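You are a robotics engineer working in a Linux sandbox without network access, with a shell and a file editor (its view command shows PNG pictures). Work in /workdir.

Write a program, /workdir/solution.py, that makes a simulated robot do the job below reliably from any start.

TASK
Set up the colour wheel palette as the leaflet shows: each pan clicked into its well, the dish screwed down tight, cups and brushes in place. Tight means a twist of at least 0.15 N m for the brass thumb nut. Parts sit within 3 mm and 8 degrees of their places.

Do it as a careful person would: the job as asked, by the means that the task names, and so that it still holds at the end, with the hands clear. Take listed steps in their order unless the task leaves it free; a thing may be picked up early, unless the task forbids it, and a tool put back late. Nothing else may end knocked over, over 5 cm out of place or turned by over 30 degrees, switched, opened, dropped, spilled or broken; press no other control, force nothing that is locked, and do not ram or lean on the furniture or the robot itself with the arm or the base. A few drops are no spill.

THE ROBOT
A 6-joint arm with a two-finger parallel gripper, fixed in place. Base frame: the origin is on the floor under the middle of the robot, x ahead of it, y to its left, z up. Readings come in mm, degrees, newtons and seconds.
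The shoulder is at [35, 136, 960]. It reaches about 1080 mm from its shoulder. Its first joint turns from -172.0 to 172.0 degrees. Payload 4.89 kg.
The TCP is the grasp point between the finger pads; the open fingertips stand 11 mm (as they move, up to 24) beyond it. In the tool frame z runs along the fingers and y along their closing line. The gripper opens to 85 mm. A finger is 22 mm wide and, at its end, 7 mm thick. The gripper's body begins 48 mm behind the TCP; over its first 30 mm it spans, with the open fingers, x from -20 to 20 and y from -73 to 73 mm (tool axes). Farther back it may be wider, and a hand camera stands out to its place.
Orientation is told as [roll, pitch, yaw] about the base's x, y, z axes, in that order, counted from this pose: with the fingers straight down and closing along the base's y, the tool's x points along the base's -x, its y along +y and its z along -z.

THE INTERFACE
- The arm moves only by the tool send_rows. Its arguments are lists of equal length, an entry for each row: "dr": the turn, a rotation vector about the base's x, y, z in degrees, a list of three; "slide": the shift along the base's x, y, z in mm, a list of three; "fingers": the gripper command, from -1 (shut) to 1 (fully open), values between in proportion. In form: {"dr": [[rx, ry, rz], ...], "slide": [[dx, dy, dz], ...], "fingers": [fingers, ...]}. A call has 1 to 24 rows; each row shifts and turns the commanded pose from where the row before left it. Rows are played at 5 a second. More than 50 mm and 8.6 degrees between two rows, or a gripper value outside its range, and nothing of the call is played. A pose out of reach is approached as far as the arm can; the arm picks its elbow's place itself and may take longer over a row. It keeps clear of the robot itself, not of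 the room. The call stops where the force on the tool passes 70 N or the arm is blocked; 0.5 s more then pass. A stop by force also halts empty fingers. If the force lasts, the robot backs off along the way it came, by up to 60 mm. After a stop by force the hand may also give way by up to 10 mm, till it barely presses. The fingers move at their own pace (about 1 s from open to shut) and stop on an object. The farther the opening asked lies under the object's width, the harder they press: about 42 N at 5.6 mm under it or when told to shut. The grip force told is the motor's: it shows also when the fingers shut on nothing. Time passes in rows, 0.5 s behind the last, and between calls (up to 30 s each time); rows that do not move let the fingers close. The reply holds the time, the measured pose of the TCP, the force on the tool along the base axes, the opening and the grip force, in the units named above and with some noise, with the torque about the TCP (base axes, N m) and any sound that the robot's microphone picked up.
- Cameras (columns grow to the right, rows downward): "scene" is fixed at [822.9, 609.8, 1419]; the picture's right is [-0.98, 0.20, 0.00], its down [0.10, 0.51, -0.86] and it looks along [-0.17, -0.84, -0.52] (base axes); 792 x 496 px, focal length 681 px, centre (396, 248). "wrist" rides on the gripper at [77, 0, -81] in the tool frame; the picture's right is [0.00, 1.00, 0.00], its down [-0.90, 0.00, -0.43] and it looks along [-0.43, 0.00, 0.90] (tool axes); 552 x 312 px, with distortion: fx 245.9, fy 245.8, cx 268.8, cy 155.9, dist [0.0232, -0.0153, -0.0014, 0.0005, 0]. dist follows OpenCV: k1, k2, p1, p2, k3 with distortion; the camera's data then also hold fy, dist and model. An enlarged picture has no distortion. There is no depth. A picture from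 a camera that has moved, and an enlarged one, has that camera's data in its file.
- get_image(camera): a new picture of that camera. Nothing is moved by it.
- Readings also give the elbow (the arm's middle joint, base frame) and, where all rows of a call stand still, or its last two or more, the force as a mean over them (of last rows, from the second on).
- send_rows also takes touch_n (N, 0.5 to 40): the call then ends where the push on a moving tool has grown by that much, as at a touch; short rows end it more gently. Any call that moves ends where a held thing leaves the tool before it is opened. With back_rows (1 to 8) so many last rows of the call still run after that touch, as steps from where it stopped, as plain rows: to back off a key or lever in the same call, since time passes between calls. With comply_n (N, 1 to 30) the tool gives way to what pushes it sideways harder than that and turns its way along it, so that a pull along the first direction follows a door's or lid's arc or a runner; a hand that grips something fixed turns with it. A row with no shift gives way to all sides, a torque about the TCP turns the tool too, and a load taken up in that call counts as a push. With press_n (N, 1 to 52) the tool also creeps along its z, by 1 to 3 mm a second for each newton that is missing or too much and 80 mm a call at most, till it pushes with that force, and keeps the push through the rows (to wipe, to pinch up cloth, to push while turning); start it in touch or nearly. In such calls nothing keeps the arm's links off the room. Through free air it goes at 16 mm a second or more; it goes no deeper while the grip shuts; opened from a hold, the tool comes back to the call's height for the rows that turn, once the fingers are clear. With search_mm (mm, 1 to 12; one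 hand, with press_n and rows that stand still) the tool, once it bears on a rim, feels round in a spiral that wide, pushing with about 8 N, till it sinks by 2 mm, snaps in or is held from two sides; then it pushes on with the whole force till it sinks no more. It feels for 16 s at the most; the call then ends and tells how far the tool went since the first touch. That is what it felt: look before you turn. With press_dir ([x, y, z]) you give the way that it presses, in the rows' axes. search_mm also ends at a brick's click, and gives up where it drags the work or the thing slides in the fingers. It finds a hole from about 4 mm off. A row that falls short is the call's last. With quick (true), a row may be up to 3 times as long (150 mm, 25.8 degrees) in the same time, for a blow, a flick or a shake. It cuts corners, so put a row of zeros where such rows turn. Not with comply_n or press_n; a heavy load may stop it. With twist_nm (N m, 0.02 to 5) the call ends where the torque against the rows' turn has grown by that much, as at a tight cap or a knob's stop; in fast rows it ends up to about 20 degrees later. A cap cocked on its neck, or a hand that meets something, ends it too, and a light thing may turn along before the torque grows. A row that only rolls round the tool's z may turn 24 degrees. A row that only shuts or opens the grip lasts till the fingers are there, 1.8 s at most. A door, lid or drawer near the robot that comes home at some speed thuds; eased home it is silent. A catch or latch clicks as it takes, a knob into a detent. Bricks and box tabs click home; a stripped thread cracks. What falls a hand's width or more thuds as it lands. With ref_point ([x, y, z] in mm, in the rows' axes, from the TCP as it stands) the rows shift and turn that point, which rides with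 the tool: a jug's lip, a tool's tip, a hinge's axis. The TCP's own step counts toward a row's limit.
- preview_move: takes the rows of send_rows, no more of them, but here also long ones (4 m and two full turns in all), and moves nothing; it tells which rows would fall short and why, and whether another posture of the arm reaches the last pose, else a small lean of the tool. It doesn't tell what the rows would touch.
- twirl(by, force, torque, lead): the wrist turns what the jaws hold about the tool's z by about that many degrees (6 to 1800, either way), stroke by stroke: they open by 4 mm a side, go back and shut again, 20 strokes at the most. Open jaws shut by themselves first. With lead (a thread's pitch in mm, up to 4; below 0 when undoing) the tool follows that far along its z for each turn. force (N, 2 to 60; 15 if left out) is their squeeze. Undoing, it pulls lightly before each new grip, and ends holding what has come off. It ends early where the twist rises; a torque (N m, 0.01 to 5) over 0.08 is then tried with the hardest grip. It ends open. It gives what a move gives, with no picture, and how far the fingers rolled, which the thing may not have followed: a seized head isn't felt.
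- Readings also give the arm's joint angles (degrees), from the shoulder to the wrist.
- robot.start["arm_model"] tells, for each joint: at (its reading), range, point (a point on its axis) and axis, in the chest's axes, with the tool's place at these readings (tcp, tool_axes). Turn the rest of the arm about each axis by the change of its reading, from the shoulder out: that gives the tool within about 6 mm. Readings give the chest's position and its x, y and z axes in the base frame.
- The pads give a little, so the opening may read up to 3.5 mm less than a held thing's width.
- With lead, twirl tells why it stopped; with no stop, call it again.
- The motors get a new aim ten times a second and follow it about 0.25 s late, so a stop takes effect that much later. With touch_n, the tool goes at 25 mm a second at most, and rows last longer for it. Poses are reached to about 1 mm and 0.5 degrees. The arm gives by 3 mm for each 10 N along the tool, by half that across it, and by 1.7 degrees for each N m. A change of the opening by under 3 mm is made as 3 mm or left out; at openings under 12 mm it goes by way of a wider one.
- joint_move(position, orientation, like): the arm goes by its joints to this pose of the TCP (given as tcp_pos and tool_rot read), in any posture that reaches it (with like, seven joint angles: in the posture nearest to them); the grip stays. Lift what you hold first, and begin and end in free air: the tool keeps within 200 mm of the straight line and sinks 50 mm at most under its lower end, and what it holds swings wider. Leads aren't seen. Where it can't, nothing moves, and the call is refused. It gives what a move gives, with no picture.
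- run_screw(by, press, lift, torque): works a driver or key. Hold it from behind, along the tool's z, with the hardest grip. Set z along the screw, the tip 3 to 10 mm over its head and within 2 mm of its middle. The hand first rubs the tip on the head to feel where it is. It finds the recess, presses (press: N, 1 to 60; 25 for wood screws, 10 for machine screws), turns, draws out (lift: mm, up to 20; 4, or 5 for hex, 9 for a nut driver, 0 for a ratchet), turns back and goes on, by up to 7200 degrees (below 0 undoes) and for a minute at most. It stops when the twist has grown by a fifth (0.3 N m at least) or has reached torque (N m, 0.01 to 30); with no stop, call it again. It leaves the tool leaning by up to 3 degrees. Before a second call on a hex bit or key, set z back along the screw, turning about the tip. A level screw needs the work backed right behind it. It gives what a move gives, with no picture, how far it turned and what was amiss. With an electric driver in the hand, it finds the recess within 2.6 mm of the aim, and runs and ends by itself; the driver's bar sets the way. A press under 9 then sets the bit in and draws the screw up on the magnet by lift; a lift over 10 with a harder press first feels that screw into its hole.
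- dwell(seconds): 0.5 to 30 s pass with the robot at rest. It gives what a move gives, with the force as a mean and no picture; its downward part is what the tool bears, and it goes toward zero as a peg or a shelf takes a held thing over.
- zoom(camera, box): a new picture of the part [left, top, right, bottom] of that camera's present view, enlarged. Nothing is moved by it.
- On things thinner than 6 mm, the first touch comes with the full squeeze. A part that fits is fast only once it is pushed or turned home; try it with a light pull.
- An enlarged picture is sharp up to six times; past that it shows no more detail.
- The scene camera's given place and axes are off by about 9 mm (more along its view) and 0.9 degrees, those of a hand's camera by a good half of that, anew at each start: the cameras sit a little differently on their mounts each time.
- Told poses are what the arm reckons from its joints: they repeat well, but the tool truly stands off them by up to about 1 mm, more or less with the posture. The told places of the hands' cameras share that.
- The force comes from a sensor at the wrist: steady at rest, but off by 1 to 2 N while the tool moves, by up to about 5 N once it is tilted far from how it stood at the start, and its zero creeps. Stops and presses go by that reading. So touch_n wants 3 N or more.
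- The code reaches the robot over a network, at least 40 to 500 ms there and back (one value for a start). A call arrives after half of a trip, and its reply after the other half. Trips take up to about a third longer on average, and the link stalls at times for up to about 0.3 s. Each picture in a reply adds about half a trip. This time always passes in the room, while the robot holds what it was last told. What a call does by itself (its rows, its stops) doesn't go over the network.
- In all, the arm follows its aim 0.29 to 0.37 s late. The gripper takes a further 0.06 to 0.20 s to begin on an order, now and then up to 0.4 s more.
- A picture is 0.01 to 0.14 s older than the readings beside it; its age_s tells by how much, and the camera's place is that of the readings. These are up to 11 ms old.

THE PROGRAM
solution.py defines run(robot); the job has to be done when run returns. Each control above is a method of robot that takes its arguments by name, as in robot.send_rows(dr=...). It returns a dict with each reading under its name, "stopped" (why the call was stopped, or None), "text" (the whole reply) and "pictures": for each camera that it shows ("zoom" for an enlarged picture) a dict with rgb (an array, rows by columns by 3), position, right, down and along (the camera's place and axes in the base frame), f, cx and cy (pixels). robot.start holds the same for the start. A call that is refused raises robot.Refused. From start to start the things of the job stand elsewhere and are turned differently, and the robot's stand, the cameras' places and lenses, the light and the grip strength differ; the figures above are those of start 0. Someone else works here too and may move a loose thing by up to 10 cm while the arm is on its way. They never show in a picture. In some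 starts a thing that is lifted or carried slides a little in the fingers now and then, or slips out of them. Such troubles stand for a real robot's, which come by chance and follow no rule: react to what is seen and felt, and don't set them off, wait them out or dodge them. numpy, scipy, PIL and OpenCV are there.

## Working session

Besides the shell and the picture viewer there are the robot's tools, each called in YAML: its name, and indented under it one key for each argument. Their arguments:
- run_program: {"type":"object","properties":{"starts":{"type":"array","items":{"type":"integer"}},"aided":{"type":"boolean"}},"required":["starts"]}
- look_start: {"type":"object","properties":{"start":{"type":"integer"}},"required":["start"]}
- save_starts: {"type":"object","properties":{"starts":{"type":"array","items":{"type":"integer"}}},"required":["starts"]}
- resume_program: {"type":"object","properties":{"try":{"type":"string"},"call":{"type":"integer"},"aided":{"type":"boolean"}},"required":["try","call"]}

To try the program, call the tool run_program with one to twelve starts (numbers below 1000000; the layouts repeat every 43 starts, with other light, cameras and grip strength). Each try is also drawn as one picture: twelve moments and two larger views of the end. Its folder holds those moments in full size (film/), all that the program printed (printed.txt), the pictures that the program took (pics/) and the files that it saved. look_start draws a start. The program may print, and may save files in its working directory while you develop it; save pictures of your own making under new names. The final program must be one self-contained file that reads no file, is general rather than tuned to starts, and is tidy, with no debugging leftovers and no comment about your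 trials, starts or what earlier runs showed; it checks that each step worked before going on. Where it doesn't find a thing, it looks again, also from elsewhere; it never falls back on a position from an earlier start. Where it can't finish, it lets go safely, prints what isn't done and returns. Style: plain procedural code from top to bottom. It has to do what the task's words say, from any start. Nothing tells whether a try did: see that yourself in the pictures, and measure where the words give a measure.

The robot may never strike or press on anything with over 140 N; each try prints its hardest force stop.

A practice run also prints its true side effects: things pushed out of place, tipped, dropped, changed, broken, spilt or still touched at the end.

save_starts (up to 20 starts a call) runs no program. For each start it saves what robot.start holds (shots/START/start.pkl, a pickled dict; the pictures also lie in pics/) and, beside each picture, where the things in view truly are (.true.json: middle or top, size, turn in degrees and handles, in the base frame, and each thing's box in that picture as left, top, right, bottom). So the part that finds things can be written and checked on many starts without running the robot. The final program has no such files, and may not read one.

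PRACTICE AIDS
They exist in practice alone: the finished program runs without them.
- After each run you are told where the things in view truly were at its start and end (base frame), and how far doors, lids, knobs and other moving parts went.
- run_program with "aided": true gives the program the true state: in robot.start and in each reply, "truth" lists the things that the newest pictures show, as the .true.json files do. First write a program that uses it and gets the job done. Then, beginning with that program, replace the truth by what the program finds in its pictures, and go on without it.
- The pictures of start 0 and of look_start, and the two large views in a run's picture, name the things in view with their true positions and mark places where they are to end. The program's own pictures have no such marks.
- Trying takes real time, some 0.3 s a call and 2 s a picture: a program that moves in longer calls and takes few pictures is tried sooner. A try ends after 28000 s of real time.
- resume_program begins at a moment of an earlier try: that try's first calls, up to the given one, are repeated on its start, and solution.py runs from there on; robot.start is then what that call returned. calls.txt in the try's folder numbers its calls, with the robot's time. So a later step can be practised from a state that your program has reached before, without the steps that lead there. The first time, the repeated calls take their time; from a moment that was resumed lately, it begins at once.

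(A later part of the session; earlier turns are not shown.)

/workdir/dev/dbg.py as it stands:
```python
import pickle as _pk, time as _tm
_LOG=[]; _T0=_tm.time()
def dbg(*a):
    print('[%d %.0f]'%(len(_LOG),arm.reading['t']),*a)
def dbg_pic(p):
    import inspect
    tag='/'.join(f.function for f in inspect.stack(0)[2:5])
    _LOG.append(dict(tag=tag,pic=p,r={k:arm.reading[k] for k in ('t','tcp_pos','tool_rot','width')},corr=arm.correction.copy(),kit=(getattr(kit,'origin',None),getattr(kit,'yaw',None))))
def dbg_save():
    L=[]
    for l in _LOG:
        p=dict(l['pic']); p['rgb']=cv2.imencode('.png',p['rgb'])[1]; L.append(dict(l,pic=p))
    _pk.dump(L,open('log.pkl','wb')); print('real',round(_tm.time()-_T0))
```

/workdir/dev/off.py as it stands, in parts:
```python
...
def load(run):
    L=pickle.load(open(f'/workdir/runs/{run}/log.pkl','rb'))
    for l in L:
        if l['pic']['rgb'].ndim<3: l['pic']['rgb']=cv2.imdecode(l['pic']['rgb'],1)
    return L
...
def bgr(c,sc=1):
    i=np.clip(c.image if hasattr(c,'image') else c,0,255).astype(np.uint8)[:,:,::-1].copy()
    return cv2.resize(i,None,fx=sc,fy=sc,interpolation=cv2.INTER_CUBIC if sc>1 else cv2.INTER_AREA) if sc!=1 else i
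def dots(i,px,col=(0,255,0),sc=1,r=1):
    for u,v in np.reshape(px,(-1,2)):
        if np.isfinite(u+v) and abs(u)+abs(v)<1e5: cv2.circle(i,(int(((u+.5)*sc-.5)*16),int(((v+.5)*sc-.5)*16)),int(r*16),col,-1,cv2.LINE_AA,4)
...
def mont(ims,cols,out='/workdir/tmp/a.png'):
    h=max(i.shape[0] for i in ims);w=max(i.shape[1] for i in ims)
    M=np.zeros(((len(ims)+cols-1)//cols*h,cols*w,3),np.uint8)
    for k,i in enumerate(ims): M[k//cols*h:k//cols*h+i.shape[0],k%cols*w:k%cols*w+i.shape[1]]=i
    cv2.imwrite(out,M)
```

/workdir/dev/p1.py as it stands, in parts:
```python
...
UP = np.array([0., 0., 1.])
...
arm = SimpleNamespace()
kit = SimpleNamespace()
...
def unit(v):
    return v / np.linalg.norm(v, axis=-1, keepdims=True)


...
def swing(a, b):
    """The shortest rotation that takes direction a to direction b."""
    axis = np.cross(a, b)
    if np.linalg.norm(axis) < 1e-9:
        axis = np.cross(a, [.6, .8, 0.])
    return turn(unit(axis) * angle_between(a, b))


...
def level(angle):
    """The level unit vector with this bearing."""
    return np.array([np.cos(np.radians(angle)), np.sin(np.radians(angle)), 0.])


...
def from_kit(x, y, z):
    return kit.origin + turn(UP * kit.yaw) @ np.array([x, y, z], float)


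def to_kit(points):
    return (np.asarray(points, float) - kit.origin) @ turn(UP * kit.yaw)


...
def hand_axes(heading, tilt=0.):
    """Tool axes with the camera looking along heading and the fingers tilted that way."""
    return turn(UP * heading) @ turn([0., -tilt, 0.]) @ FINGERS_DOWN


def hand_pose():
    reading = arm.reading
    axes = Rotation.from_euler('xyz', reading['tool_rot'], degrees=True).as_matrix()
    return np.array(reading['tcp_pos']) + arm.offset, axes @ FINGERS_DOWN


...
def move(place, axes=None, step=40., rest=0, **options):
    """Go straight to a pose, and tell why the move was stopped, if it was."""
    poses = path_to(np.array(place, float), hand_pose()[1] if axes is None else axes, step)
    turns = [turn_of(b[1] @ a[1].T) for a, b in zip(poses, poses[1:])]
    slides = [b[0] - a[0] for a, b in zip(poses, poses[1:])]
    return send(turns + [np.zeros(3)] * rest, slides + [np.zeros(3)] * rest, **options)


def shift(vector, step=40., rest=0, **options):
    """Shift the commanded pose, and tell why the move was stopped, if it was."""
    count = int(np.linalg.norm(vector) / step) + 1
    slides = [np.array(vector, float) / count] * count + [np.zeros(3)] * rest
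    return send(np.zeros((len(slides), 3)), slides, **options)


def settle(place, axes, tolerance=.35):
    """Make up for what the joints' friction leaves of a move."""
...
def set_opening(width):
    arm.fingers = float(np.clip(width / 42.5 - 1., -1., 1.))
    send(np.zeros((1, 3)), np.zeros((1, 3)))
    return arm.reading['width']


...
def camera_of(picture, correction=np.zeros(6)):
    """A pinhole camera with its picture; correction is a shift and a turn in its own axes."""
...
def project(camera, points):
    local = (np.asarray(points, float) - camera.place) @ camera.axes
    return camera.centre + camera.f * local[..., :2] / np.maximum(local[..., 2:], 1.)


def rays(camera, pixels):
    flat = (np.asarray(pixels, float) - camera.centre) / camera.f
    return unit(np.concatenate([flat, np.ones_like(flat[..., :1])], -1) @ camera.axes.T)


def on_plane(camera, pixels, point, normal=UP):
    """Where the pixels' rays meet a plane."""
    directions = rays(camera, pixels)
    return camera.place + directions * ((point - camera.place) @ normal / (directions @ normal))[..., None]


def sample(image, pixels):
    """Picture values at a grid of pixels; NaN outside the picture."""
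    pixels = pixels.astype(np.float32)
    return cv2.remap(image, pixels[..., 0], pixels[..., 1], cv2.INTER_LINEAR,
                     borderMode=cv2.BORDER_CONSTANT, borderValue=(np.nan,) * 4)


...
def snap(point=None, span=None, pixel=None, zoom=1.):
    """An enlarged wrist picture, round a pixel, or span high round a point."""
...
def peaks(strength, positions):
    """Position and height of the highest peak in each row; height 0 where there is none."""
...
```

View /workdir/tmp/a.png

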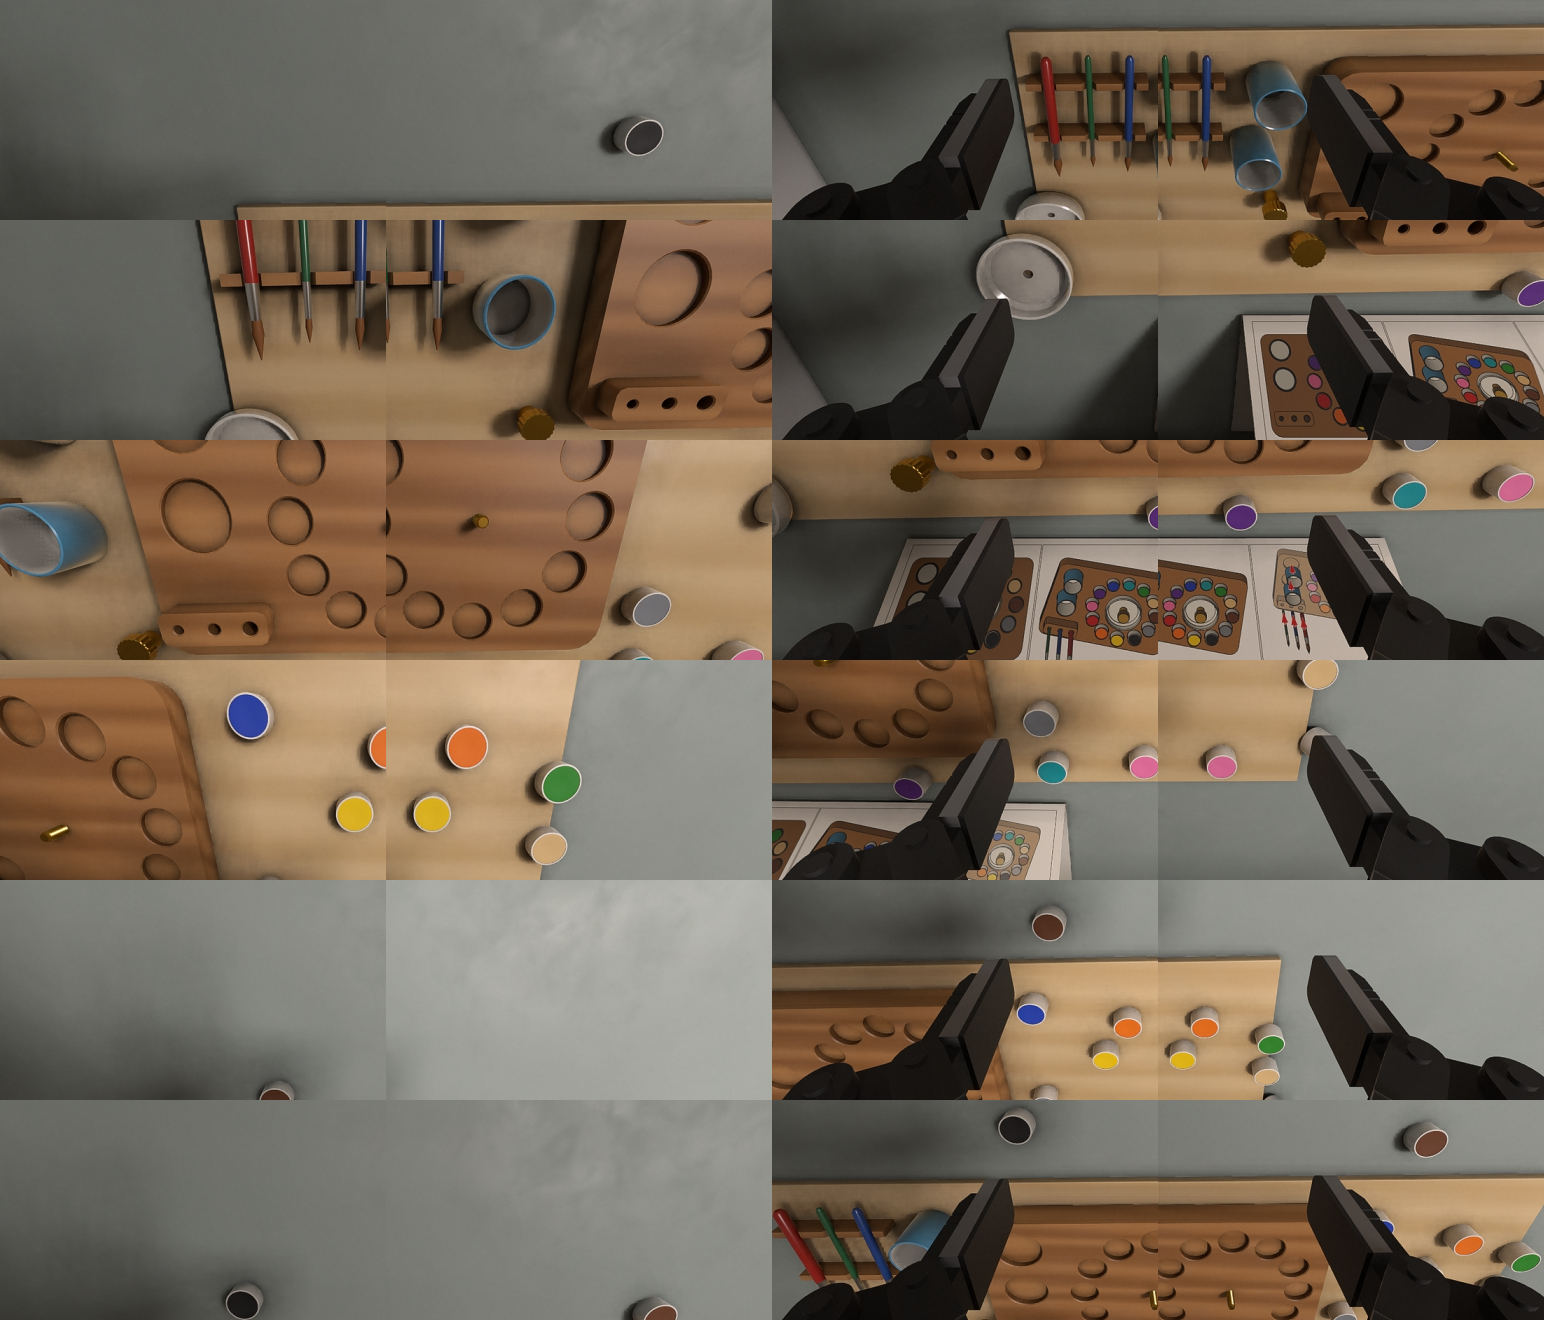

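```bash
cd /workdir; cat > tmp/t8.py <<'E'
exec(open('dev/off.py').read())
L=load('006_start7'); corr=np.array([6.6,.85,-6.15,.52,-.15,.11]); kit.origin=np.array([594.8,240.2,0]);kit.yaw=-90.05
C=[camera_of(l['pic'],corr) for l in L]
def fitc(obs,c0,r0,free_n=False,search=1.5,sign=0):
    x=np.r_[c0,r0,0,0]
    for s in (search,search*.6,.8):
        E=[]
        n=unit(np.r_[x[4:6],1]);B=swing(UP,n)
        th=np.linspace(0,360,120,endpoint=False); rad=np.array([B@level(t) for t in th]); ks=np.arange(-s,s+.01,.05)
        for k in obs:
            P=x[:3]+rad[:,None]*(x[3]+ks)[None,:,None]
            st=np.linalg.norm(np.gradient(sample(cv2.GaussianBlur(C[k].image,(0,0),.8),project(C[k],P)),axis=1),axis=2)
            at,h=peaks(st,ks); g=h>.3*np.percentile(h,80); E.append(project(C[k],x[:3]+rad*(x[3]+at)[:,None])[g])
        def res(v):
            n=unit(np.r_[v[4:6]*free_n,1])
            return np.concatenate([np.linalg.norm(on_plane(C[k],e,v[:3],n)-v[:3],axis=1)-v[3] for k,e in zip(obs,E)])
        f=least_squares(res,x,loss='cauchy',f_scale=.1); x=f.x
    print(to_kit(x[:3]).round(2),'world',x[:3].round(2),'r',x[3].round(2),x[4:].round(3),np.median(abs(f.fun)).round(3))
    return x
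def tri(*obs):
    A=np.zeros((3,3));b=np.zeros(3)
    for k,uv in obs:
        d=rays(C[k],np.array(uv,float));Pm=np.eye(3)-np.outer(d,d);A+=Pm;b+=Pm@C[k].place
    return np.linalg.solve(A,b)
o=lambda k,u,v:(k,(u-(k-21)%3*552,v-(k-21)//3*315))
print('pan');fitc([0,3,6,9,12,15,18],[442.5,276.5,756.5],13.3,search=.8); fitc([0],[442.5,276.5,756.5],15,search=.8)
print('nut');p=tri(o(27,216,700),o(28,764,731));fitc([27,28],p,14.5)
print('stud');p=tri(o(39,241,2056),o(40,794,2109));fitc([39,40],p,3,search=.6)
print('stud foot',to_kit(on_plane(C[40],np.array([795-552,2027-1890.]),UP*777)))
print('holes')
for a,b,r in (((1477,126),(377,443),5.4),((1384,126),(281,443),4.4),((1290,126),(183,443),3.4)):
    p=tri(o(23,*a),o(24,*b));fitc([23,24],p,r,search=.7)
print('cupwell')
for a,b in (((817,372),(1368,385)),((816,525),(1369,519))):
    p=tri(o(25,*a),o(26,*b));p[2]=777;fitc([25,26],p,24,search=1.5)
print('cup');p=tri(o(31,789,1105),o(32,1342,1111));fitc([31,32],p,21,search=1);fitc([31,32],p,23,search=1)
print('dish');p=tri(o(29,1365,790),o(30,260,1100));print(p,'hole',tri(o(29,1365,787),o(30,260,1084)))
for nm,a,b in (('red end',(671,1690),(1214,1697)),('green end',(809,1690),(1358,1693)),('blue end',(946,1690),(1501,1695))): print(nm,to_kit(tri(o(37,*a),o(38,*b))))
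for nm,a,b in (('red tip',(1222,1502),(127,1804)),('green tip',(1360,1458),(256,1765)),('blue tip',(1498,1479),(388,1785))): print(nm,to_kit(tri(o(35,*a),o(36,*b))))
for nm,k,a,z in (('red ferr',35,(1222,1300),767),('red hair',35,(1222,1393),767),('green ferr',35,(1360,1301),764),('blue ferr',35,(1498,1301),766),('bar1',35,(1143,1280),767),('bar1',35,(1563,1310),767),('bar0',37,(591,1795),767),('bar0',37,(1013,1825),767),('board',37,(568,1639),749),
   ('rw',37,(653,1730),767),('rw',37,(689,1730),767),('rw2',35,(1204,1290),767),('rw2',35,(1241,1290),767),('gw',37,(799,1730),764),('gw',37,(820,1730),764),('bw',37,(932,1730),766),('bw',37,(961,1730),766),('holder',23,(1243,82),799),('holder',23,(1524,174),799)):
    print(nm,to_kit(on_plane(C[k],np.array(o(k,*a)[1],float),UP*z)))
print('bar top',to_kit(tri(o(37,591,1825),o(38,1155,1808))))
ims=[bgr(C[k],2) for k in (28,30,38,40)]; mont([np.clip(i*1.5,0,255).astype(np.uint8) for i in ims],2)
E
python3 tmp/t8.py
```

```text
pan
[ -36.47 -152.45  756.7 ] world [442.38 276.8  756.7 ] r 13.69 [0. 0.] 0.065
[ -42.36 -152.82  942.96] world [442.02 282.7  942.96] r 0.0 [0. 0.] nan
nut
[196.39 115.96 775.72] world [710.58  43.71 775.72] r 13.61 [0. 0.] 0.247
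stud
[-40.34  -0.07 794.29] world [594.76 280.54 794.29] r 3.0 [0. 0.] 0.036
stud foot [-40.221  -4.218 777.   ]
holes
[ 67.36  69.86 797.77] world [664.6  172.78 797.77] r 5.4 [0. 0.] 0.033
[ 93.4   69.8  797.84] world [664.52 146.74 797.84] r 4.4 [0. 0.] 0.035
[119.44  69.8  797.76] world [664.5  120.7  797.76] r 3.39 [0. 0.] 0.036
cupwell
[ 99.21 -66.16 774.99] world [528.55 141.04 774.99] r 24.18 [0. 0.] 0.152
[ 99.54  -4.22 775.36] world [590.49 140.66 775.36] r 24.12 [0. 0.] 0.167
cup
[194.75 -74.9  793.45] world [519.73  45.52 793.45] r 21.03 [0. 0.] 0.048
[194.91 -74.89 790.45] world [519.74  45.36 790.45] r 23.41 [0. 0.] 0.067
dish
[ 761.87  -125.813  760.543] hole [ 760.807 -125.999  752.229]
red end [ 334.058 -112.982  765.072]
green end [ 295.703 -113.018  763.312]
blue end [ 257.488 -112.874  764.292]
red tip [333.432  42.198 766.935]
green tip [295.564  30.302 763.888]
blue tip [257.506  36.085 765.891]
red ferr [333.556 -13.421 767.   ]
red hair [333.612  12.184 767.   ]
green ferr [295.652 -13.509 764.   ]
blue ferr [257.493 -13.044 766.   ]
bar1 [355.338 -19.009 767.   ]
bar1 [239.83  -10.345 767.   ]
bar0 [355.81  -83.953 767.   ]
bar0 [239.69  -75.572 767.   ]
board [ 368.566 -129.456  749.   ]
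rw [ 338.67  -101.841  767.   ]
rw [ 328.736 -101.823  767.   ]
rw2 [338.513 -16.192 767.   ]
rw2 [328.313 -16.156 767.   ]
gw [ 298.556 -101.806  764.   ]
gw [ 292.691 -101.795  764.   ]
bw [ 261.718 -101.712  766.   ]
bw [ 253.717 -101.697  766.   ]
holder [132.254  57.45  799.   ]
holder [ 54.28   82.864 799.   ]
bar top [355.921 -75.658 766.745]
numpy/_core/fromnumeric.py:3860: RuntimeWarning: Mean of empty slice.
  return _methods._mean(a, axis=axis, dtype=dtype,
numpy/_core/_methods.py:144: RuntimeWarning: invalid value encountered in scalar divide
  ret = ret.dtype.type(ret / rcount)
```

```bash
cd /workdir; cat > tmp/t9.py <<'E'
src8=open('tmp/t8.py').read()
exec(src8[:src8.index("print('pan')")])
def pts(k,l): return np.array([o(k,*p)[1] for p in l],float)
A=pts(29,[(1365,663),(1234,790),(1494,790),(1365,917),(1272,700),(1457,700)]);B=pts(30,[(260,1190),(129,1102),(390,1102),(260,1011),(170,1165),(350,1165)])
def res(v):
    n=unit(np.r_[v[3:5],1]); return np.concatenate([np.linalg.norm(on_plane(C[k],e,v[:3],n)-v[:3],axis=1)-43 for k,e in ((29,A),(30,B))])
f=least_squares(res,[762,-127,767,0,0]);print(f.x,f.fun)
x=fitc([29,30],f.x[:3],43,True,search=3)
c,n=x[:3],unit(np.r_[x[4:6],1]);Bm=swing(UP,n)
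ims=[]
for k in (29,30):
    i=bgr(C[k].image*1.3,3)
    for r,z,col in ((43,0,(0,255,0)),(40.5,0,(0,255,0)),(4.5,-17,(0,0,255)),(35,-17,(255,0,0)),(40.5,-10,(255,255,0)),(43,-10,(0,255,255)),(37,-20,(255,0,255))):
        dots(i,project(C[k],c+np.array([Bm@(level(t)*r+UP*z) for t in range(0,360,15)])),col,3,1.5)
    ims.append(i[:,300:1300])
i=bgr(C[28].image*1.8,3);p=np.array([710.58,43.71,776])
for r,z,col in ((14,0,(0,255,0)),(14,-11,(0,255,255)),(8,-27,(255,0,255))):
    dots(i,project(C[28],p+np.array([(level(t)*r+UP*z) for t in range(0,360,15)])),col,3,1.5)
ims.append(i[:600,300:1000])
mont(ims,2)
E
python3 tmp/t9.py
```

```text
[ 763.562 -125.809  766.301    0.205    0.012] [-0.116  0.181 -0.093  0.049  0.039  0.193  0.095 -0.102  0.039 -0.026 -0.116 -0.079]
[366.03 168.75 766.4 ] world [ 763.23 -125.98  766.4 ] r 42.69 [ 0.196 -0.002] 0.164
```

View /workdir/tmp/a.png

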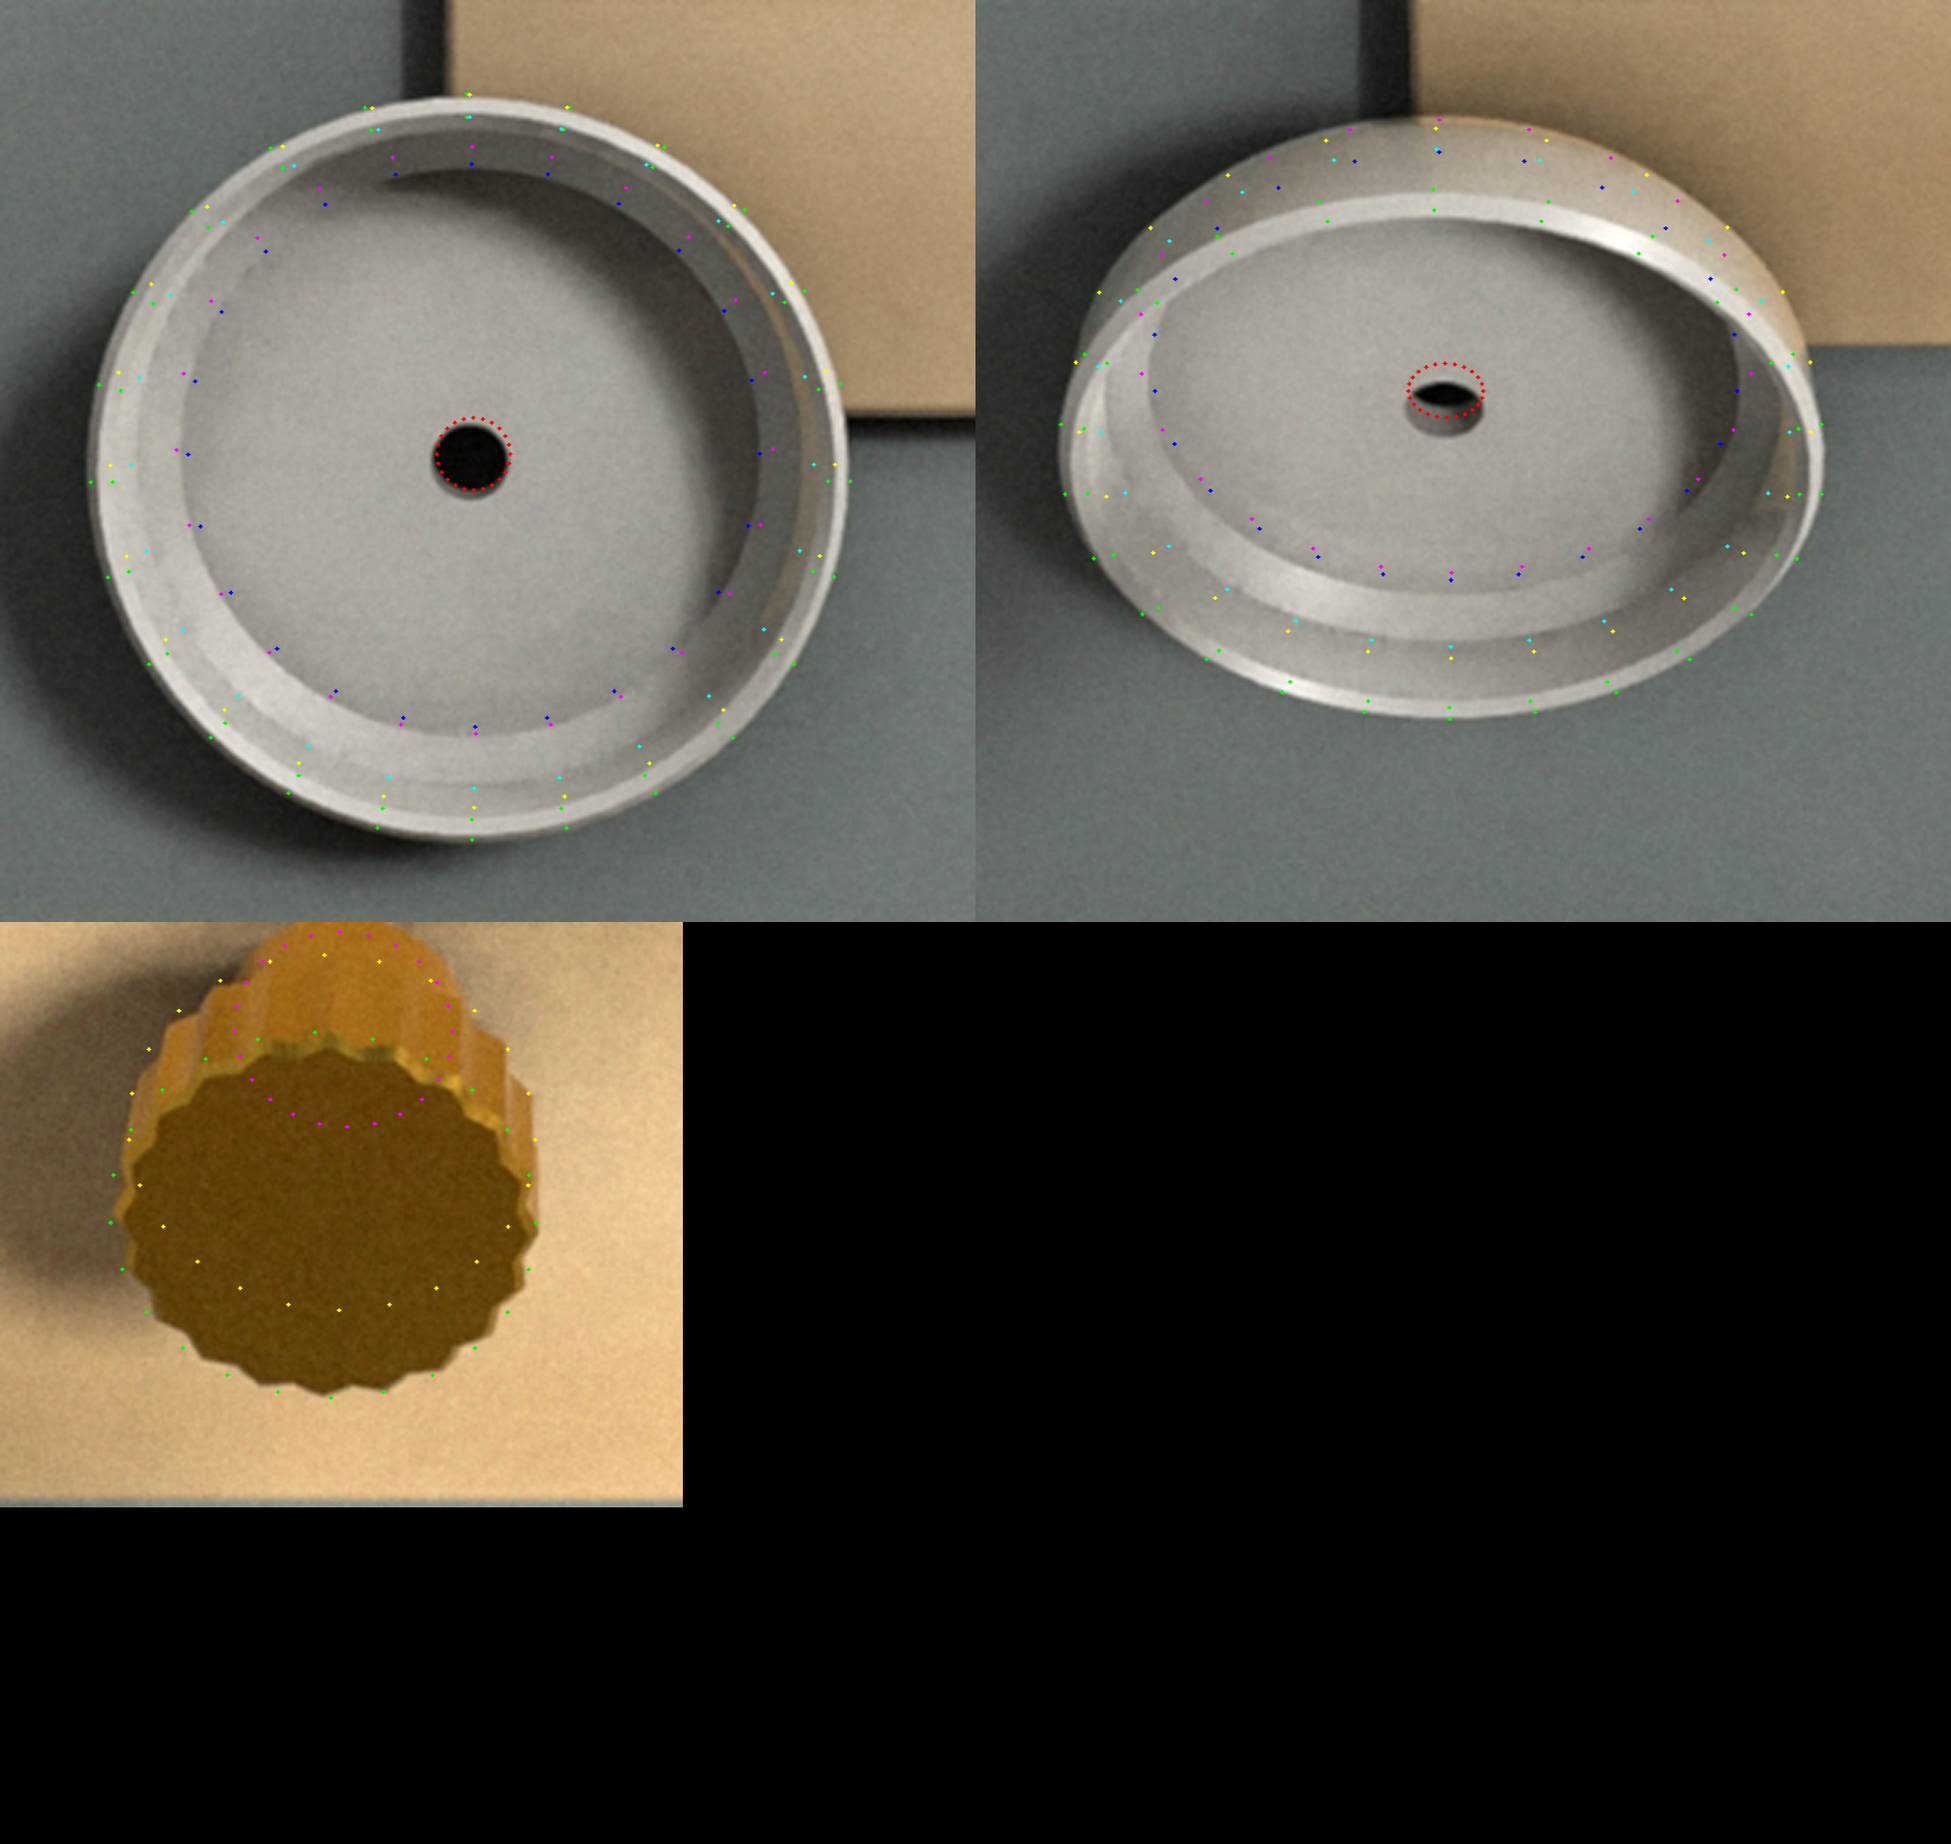

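```bash
cd /workdir; cat > dev/e0.py <<'E'
def brief(tag=''):
    r=arm.reading; dbg(tag,' | '.join(l for l in r['text'].split('\n') if not l.startswith(('joint','elbow','chest','t:'))))
def boot(robot):
    arm.robot=robot; arm.reading=robot.start; arm.offset=np.zeros(3); arm.correction=np.zeros(6); arm.fingers=1.
    arm.shoulder=np.array(robot.start['chest position'])+robot.start['arm_model']['point'][0]
def scene(P,k=5):
    c=camera_of(arm.robot.start['pictures']['scene']); u,v=project(c,P); a,b=396/k,248/k
    u=np.clip(u,a,792-a);v=np.clip(v,b,496-b)
    dbg_pic(arm.robot.zoom(camera='scene',box=[int(u-a),int(v-b),int(u+a),int(v+b)])['pictures']['zoom'])
def go(p,R=None):
    R=hand_pose()[1] if R is None else R; p=np.array(p,float); move(p,R); settle(p,R)
E
cat > dev/e2.py <<'E'
def run(robot):
    boot(robot); arm.correction=np.array([6.6,.85,-6.15,.52,-.15,.11]); kit.origin=np.array([594.7,240.,0]);kit.yaw=-90.05
    go([500,0,900])
    n=unit(np.array([.2,0,1])); R=swing(-UP,-n)@hand_axes(0); c=np.array([763.3,-126,767.]); g=c+R[:,1]*41.5+n*(24-9)
    set_opening(18); go(g+n*70,R); snap(zoom=1.2); go(g+n*15,R); move(g,R,touch_n=6); settle(g,R); brief('at dish'); set_opening(0); brief('grip'); snap(zoom=1.3)
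    move(g+UP*90,R); snap(zoom=1.3); scene(hand_pose()[0]-UP*20)
    R=hand_axes(0); s=from_kit(-40,0,0); t=s+R[:,1]*41.5
    go(t+UP*(794.5+20+15+30),R); snap(zoom=1.3); go(t+UP*(794.5+20+15+4),R); snap(zoom=1.3); scene(hand_pose()[0]-UP*20)
    shift([0,0,-26],touch_n=4); brief('dish down'); snap(zoom=1.3); set_opening(16); shift([0,0,60]); snap(zoom=1.3); scene(s+UP*790)
    set_opening(42); nut=np.array([710.6,43.7,776.]); g=nut+UP*(23.6-11)
    move(np.r_[g[:2],880]); go(g+UP*60,R); snap(nut,60); go(g+UP*15,R); move(g,R,touch_n=6); settle(g,R); set_opening(0); brief('nut'); snap(zoom=2,pixel=np.array([276,200]))
    move(g+UP*80); go(s+UP*(794.5+27+12.6+30),R); snap(zoom=2,pixel=np.array([276,200])); go(s+UP*(794.5+27+12.6+3),R); snap(zoom=2,pixel=np.array([276,200]))
    shift([0,0,-15],touch_n=4); brief('nut on'); snap(zoom=2,pixel=np.array([276,200])); scene(s+UP*800)
    for k in range(4):
        arm.reading=robot.twirl(by=1080,force=20,torque=.25,lead=1.25); brief('twirl'); snap(zoom=2,pixel=np.array([276,200]))
    arm.fingers=0; shift([0,0,60]);  scene(s+UP*800)
    dbg_save()
E
cat dev/p1.py dev/dbg.py dev/e0.py dev/e2.py > solution.py
```

```text
(no output)
```

run_program:
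  starts: [7]
  aided: true

```text
start 7: the program ran to its end; ended at 263 s after 88 calls; force stops 0; side effects: none; picture: runs/009_start7/film.png
truly, at the start (base frame, mm): palette block middle [595.0, 240.0, 774.0], turned -90.0 degrees; mixing dish middle [762.0, -127.0, 758.0], turned -67.0 degrees; water cup middle [520.0, 45.0, 771.0], turned -90.0 degrees; water cup middle [647.0, 51.0, 771.0], turned 135.0 degrees; short red brush middle [560.0, -94.0, 767.0], turned -90.0 degrees; short blue brush middle [557.0, -18.0, 766.0], turned -90.0 degrees; short green brush middle [554.0, -56.0, 764.0], turned -90.0 degrees; round yellow pan middle [364.0, 254.0, 748.0], turned 145.0 degrees; round orange pan middle [443.0, 276.0, 748.0], turned -89.0 degrees; round red pan middle [660.0, 567.0, 757.0], turned 24.0 degrees; round pink pan middle [653.0, 480.0, 757.0], turned 40.0 degrees; round purple pan middle [747.0, 422.0, 757.0], turned 129.0 degrees; round blue pan middle [582.0, 508.0, 757.0], turned -74.0 degrees; round teal pan middle [737.0, 234.0, 757.0], turned -22.0 degrees; round green pan middle [414.0, 390.0, 748.0], turned 125.0 degrees; round beige pan middle [455.0, 564.0, 754.0], turned -62.0 degrees
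truly, at the end (base frame, mm): palette block middle [595.0, 240.0, 774.0], turned -90.0 degrees; mixing dish middle [594.0, 281.0, 787.0], turned -67.0 degrees; water cup middle [520.0, 45.0, 771.0], turned -90.0 degrees; water cup middle [647.0, 51.0, 771.0], turned 135.0 degrees; short red brush middle [560.0, -94.0, 767.0], turned -90.0 degrees; short blue brush middle [556.0, -18.0, 766.0], turned -90.0 degrees; short green brush middle [554.0, -56.0, 764.0], turned -90.0 degrees; round yellow pan middle [364.0, 254.0, 748.0], turned 145.0 degrees; round orange pan middle [443.0, 276.0, 748.0], turned -89.0 degrees; round red pan middle [660.0, 567.0, 757.0], turned 24.0 degrees; round pink pan middle [653.0, 480.0, 757.0], turned 40.0 degrees; round purple pan middle [747.0, 422.0, 757.0], turned 129.0 degrees; round blue pan middle [582.0, 508.0, 757.0], turned -74.0 degrees; round teal pan middle [737.0, 234.0, 757.0], turned -22.0 degrees; round green pan middle [414.0, 390.0, 748.0], turned 125.0 degrees; round beige pan middle [454.0, 564.0, 753.0], turned -62.0 degrees
.2] | tool_rot: [0.0, 11.7, 0.3] | ft_force: [0.4, 0.4, 0.3] | mean force: [0.09, 0.25, 0.13] | wrist_torque: [-0.04, 0.01, 0.02] | width: 5.9 | grasp_force: 29.8
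[7 40] STOP stopped in row 1: the force on the tool changed by as much as was asked; the commanded pose now lies on the row's line, as far along as the tool got [593.9, 320.7, 810.8]
[7 40] dish down tcp_pos: [593.9, 320.7, 810.8] | tool_rot: [-0.1, -0.1, 0.0] | ft_force: [0.5, 0.3, 0.3] | wrist_torque: [-0.03, 0.04, 0.01] | width: 5.9 | grasp_force: 29.9 | stopped in row 1: the force on the tool changed by as much as was asked; the commanded pose now lies on the row's line, as far along as the tool got
[11 65] nut tcp_pos: [710.8, 43.6, 789.5] | tool_rot: [-0.1, -0.1, 0.0] | ft_force: [0.1, 0.4, 0.0] | mean force: [-0.08, 0.44, 0.11] | wrist_torque: [-0.04, 0.02, 0.0] | width: 27.6 | grasp_force: 30.9
[14 80] STOP stopped in row 1: the force on the tool changed by as much as was asked; the commanded pose now lies on the row's line, as far along as the tool got [595.2, 280.1, 829.8]
[14 80] nut on tcp_pos: [595.2, 280.1, 829.8] | tool_rot: [0.1, -0.2, 0.1] | ft_force: [-0.2, 0.6, 0.1] | wrist_torque: [-0.08, -0.03, 0.02] | width: 27.6 | grasp_force: 30.8 | stopped in row 1: the force on the tool changed by as much as was asked; the commanded pose now lies on the row's line, as far along as the tool got
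[16 147] twirl tcp_pos: [595.1, 280.3, 828.3] | tool_rot: [0.6, -0.6, -139.9] | ft_force: [0.5, 0.4, -0.1] | mean force: [0.47, 0.47, -0.18] | wrist_torque: [-0.05, 0.06, 0.0] | width: 41.3 | grasp_force: 0.1 | fingers rolled: 1040.0 | strokes: 7
[17 212] twirl tcp_pos: [595.5, 280.5, 827.2] | tool_rot: [0.0, -0.5, -139.5] | ft_force: [0.9, 0.2, -0.3] | mean force: [0.76, 0.12, -0.14] | wrist_torque: [-0.02, 0.12, 0.0] | width: 40.9 | grasp_force: 0.1 | fingers rolled: 900.0 | strokes: 6
[18 248] twirl tcp_pos: [595.4, 280.3, 828.4] | tool_rot: [-0.1, 0.1, 29.7] | ft_force: [0.6, 0.6, -0.4] | mean force: [0.56, 0.71, -0.31] | wrist_torque: [-0.08, 0.08, 0.0] | width: 40.9 | grasp_force: 0.1 | fingers rolled: 227.0 | strokes: 4 | stopped: the twist at the wrist rose to the torque asked for
[19 261] twirl tcp_pos: [595.2, 280.3, 829.0] | tool_rot: [0.0, 0.1, 28.5] | ft_force: [0.2, 1.3, -0.7] | mean force: [0.38, 1.13, -0.63] | wrist_torque: [-0.19, 0.01, -0.02] | width: 40.9 | grasp_force: 0.0 | fingers rolled: 0.0 | strokes: 2 | stopped: the twist at the wrist rose to the torque asked for
real 156
```

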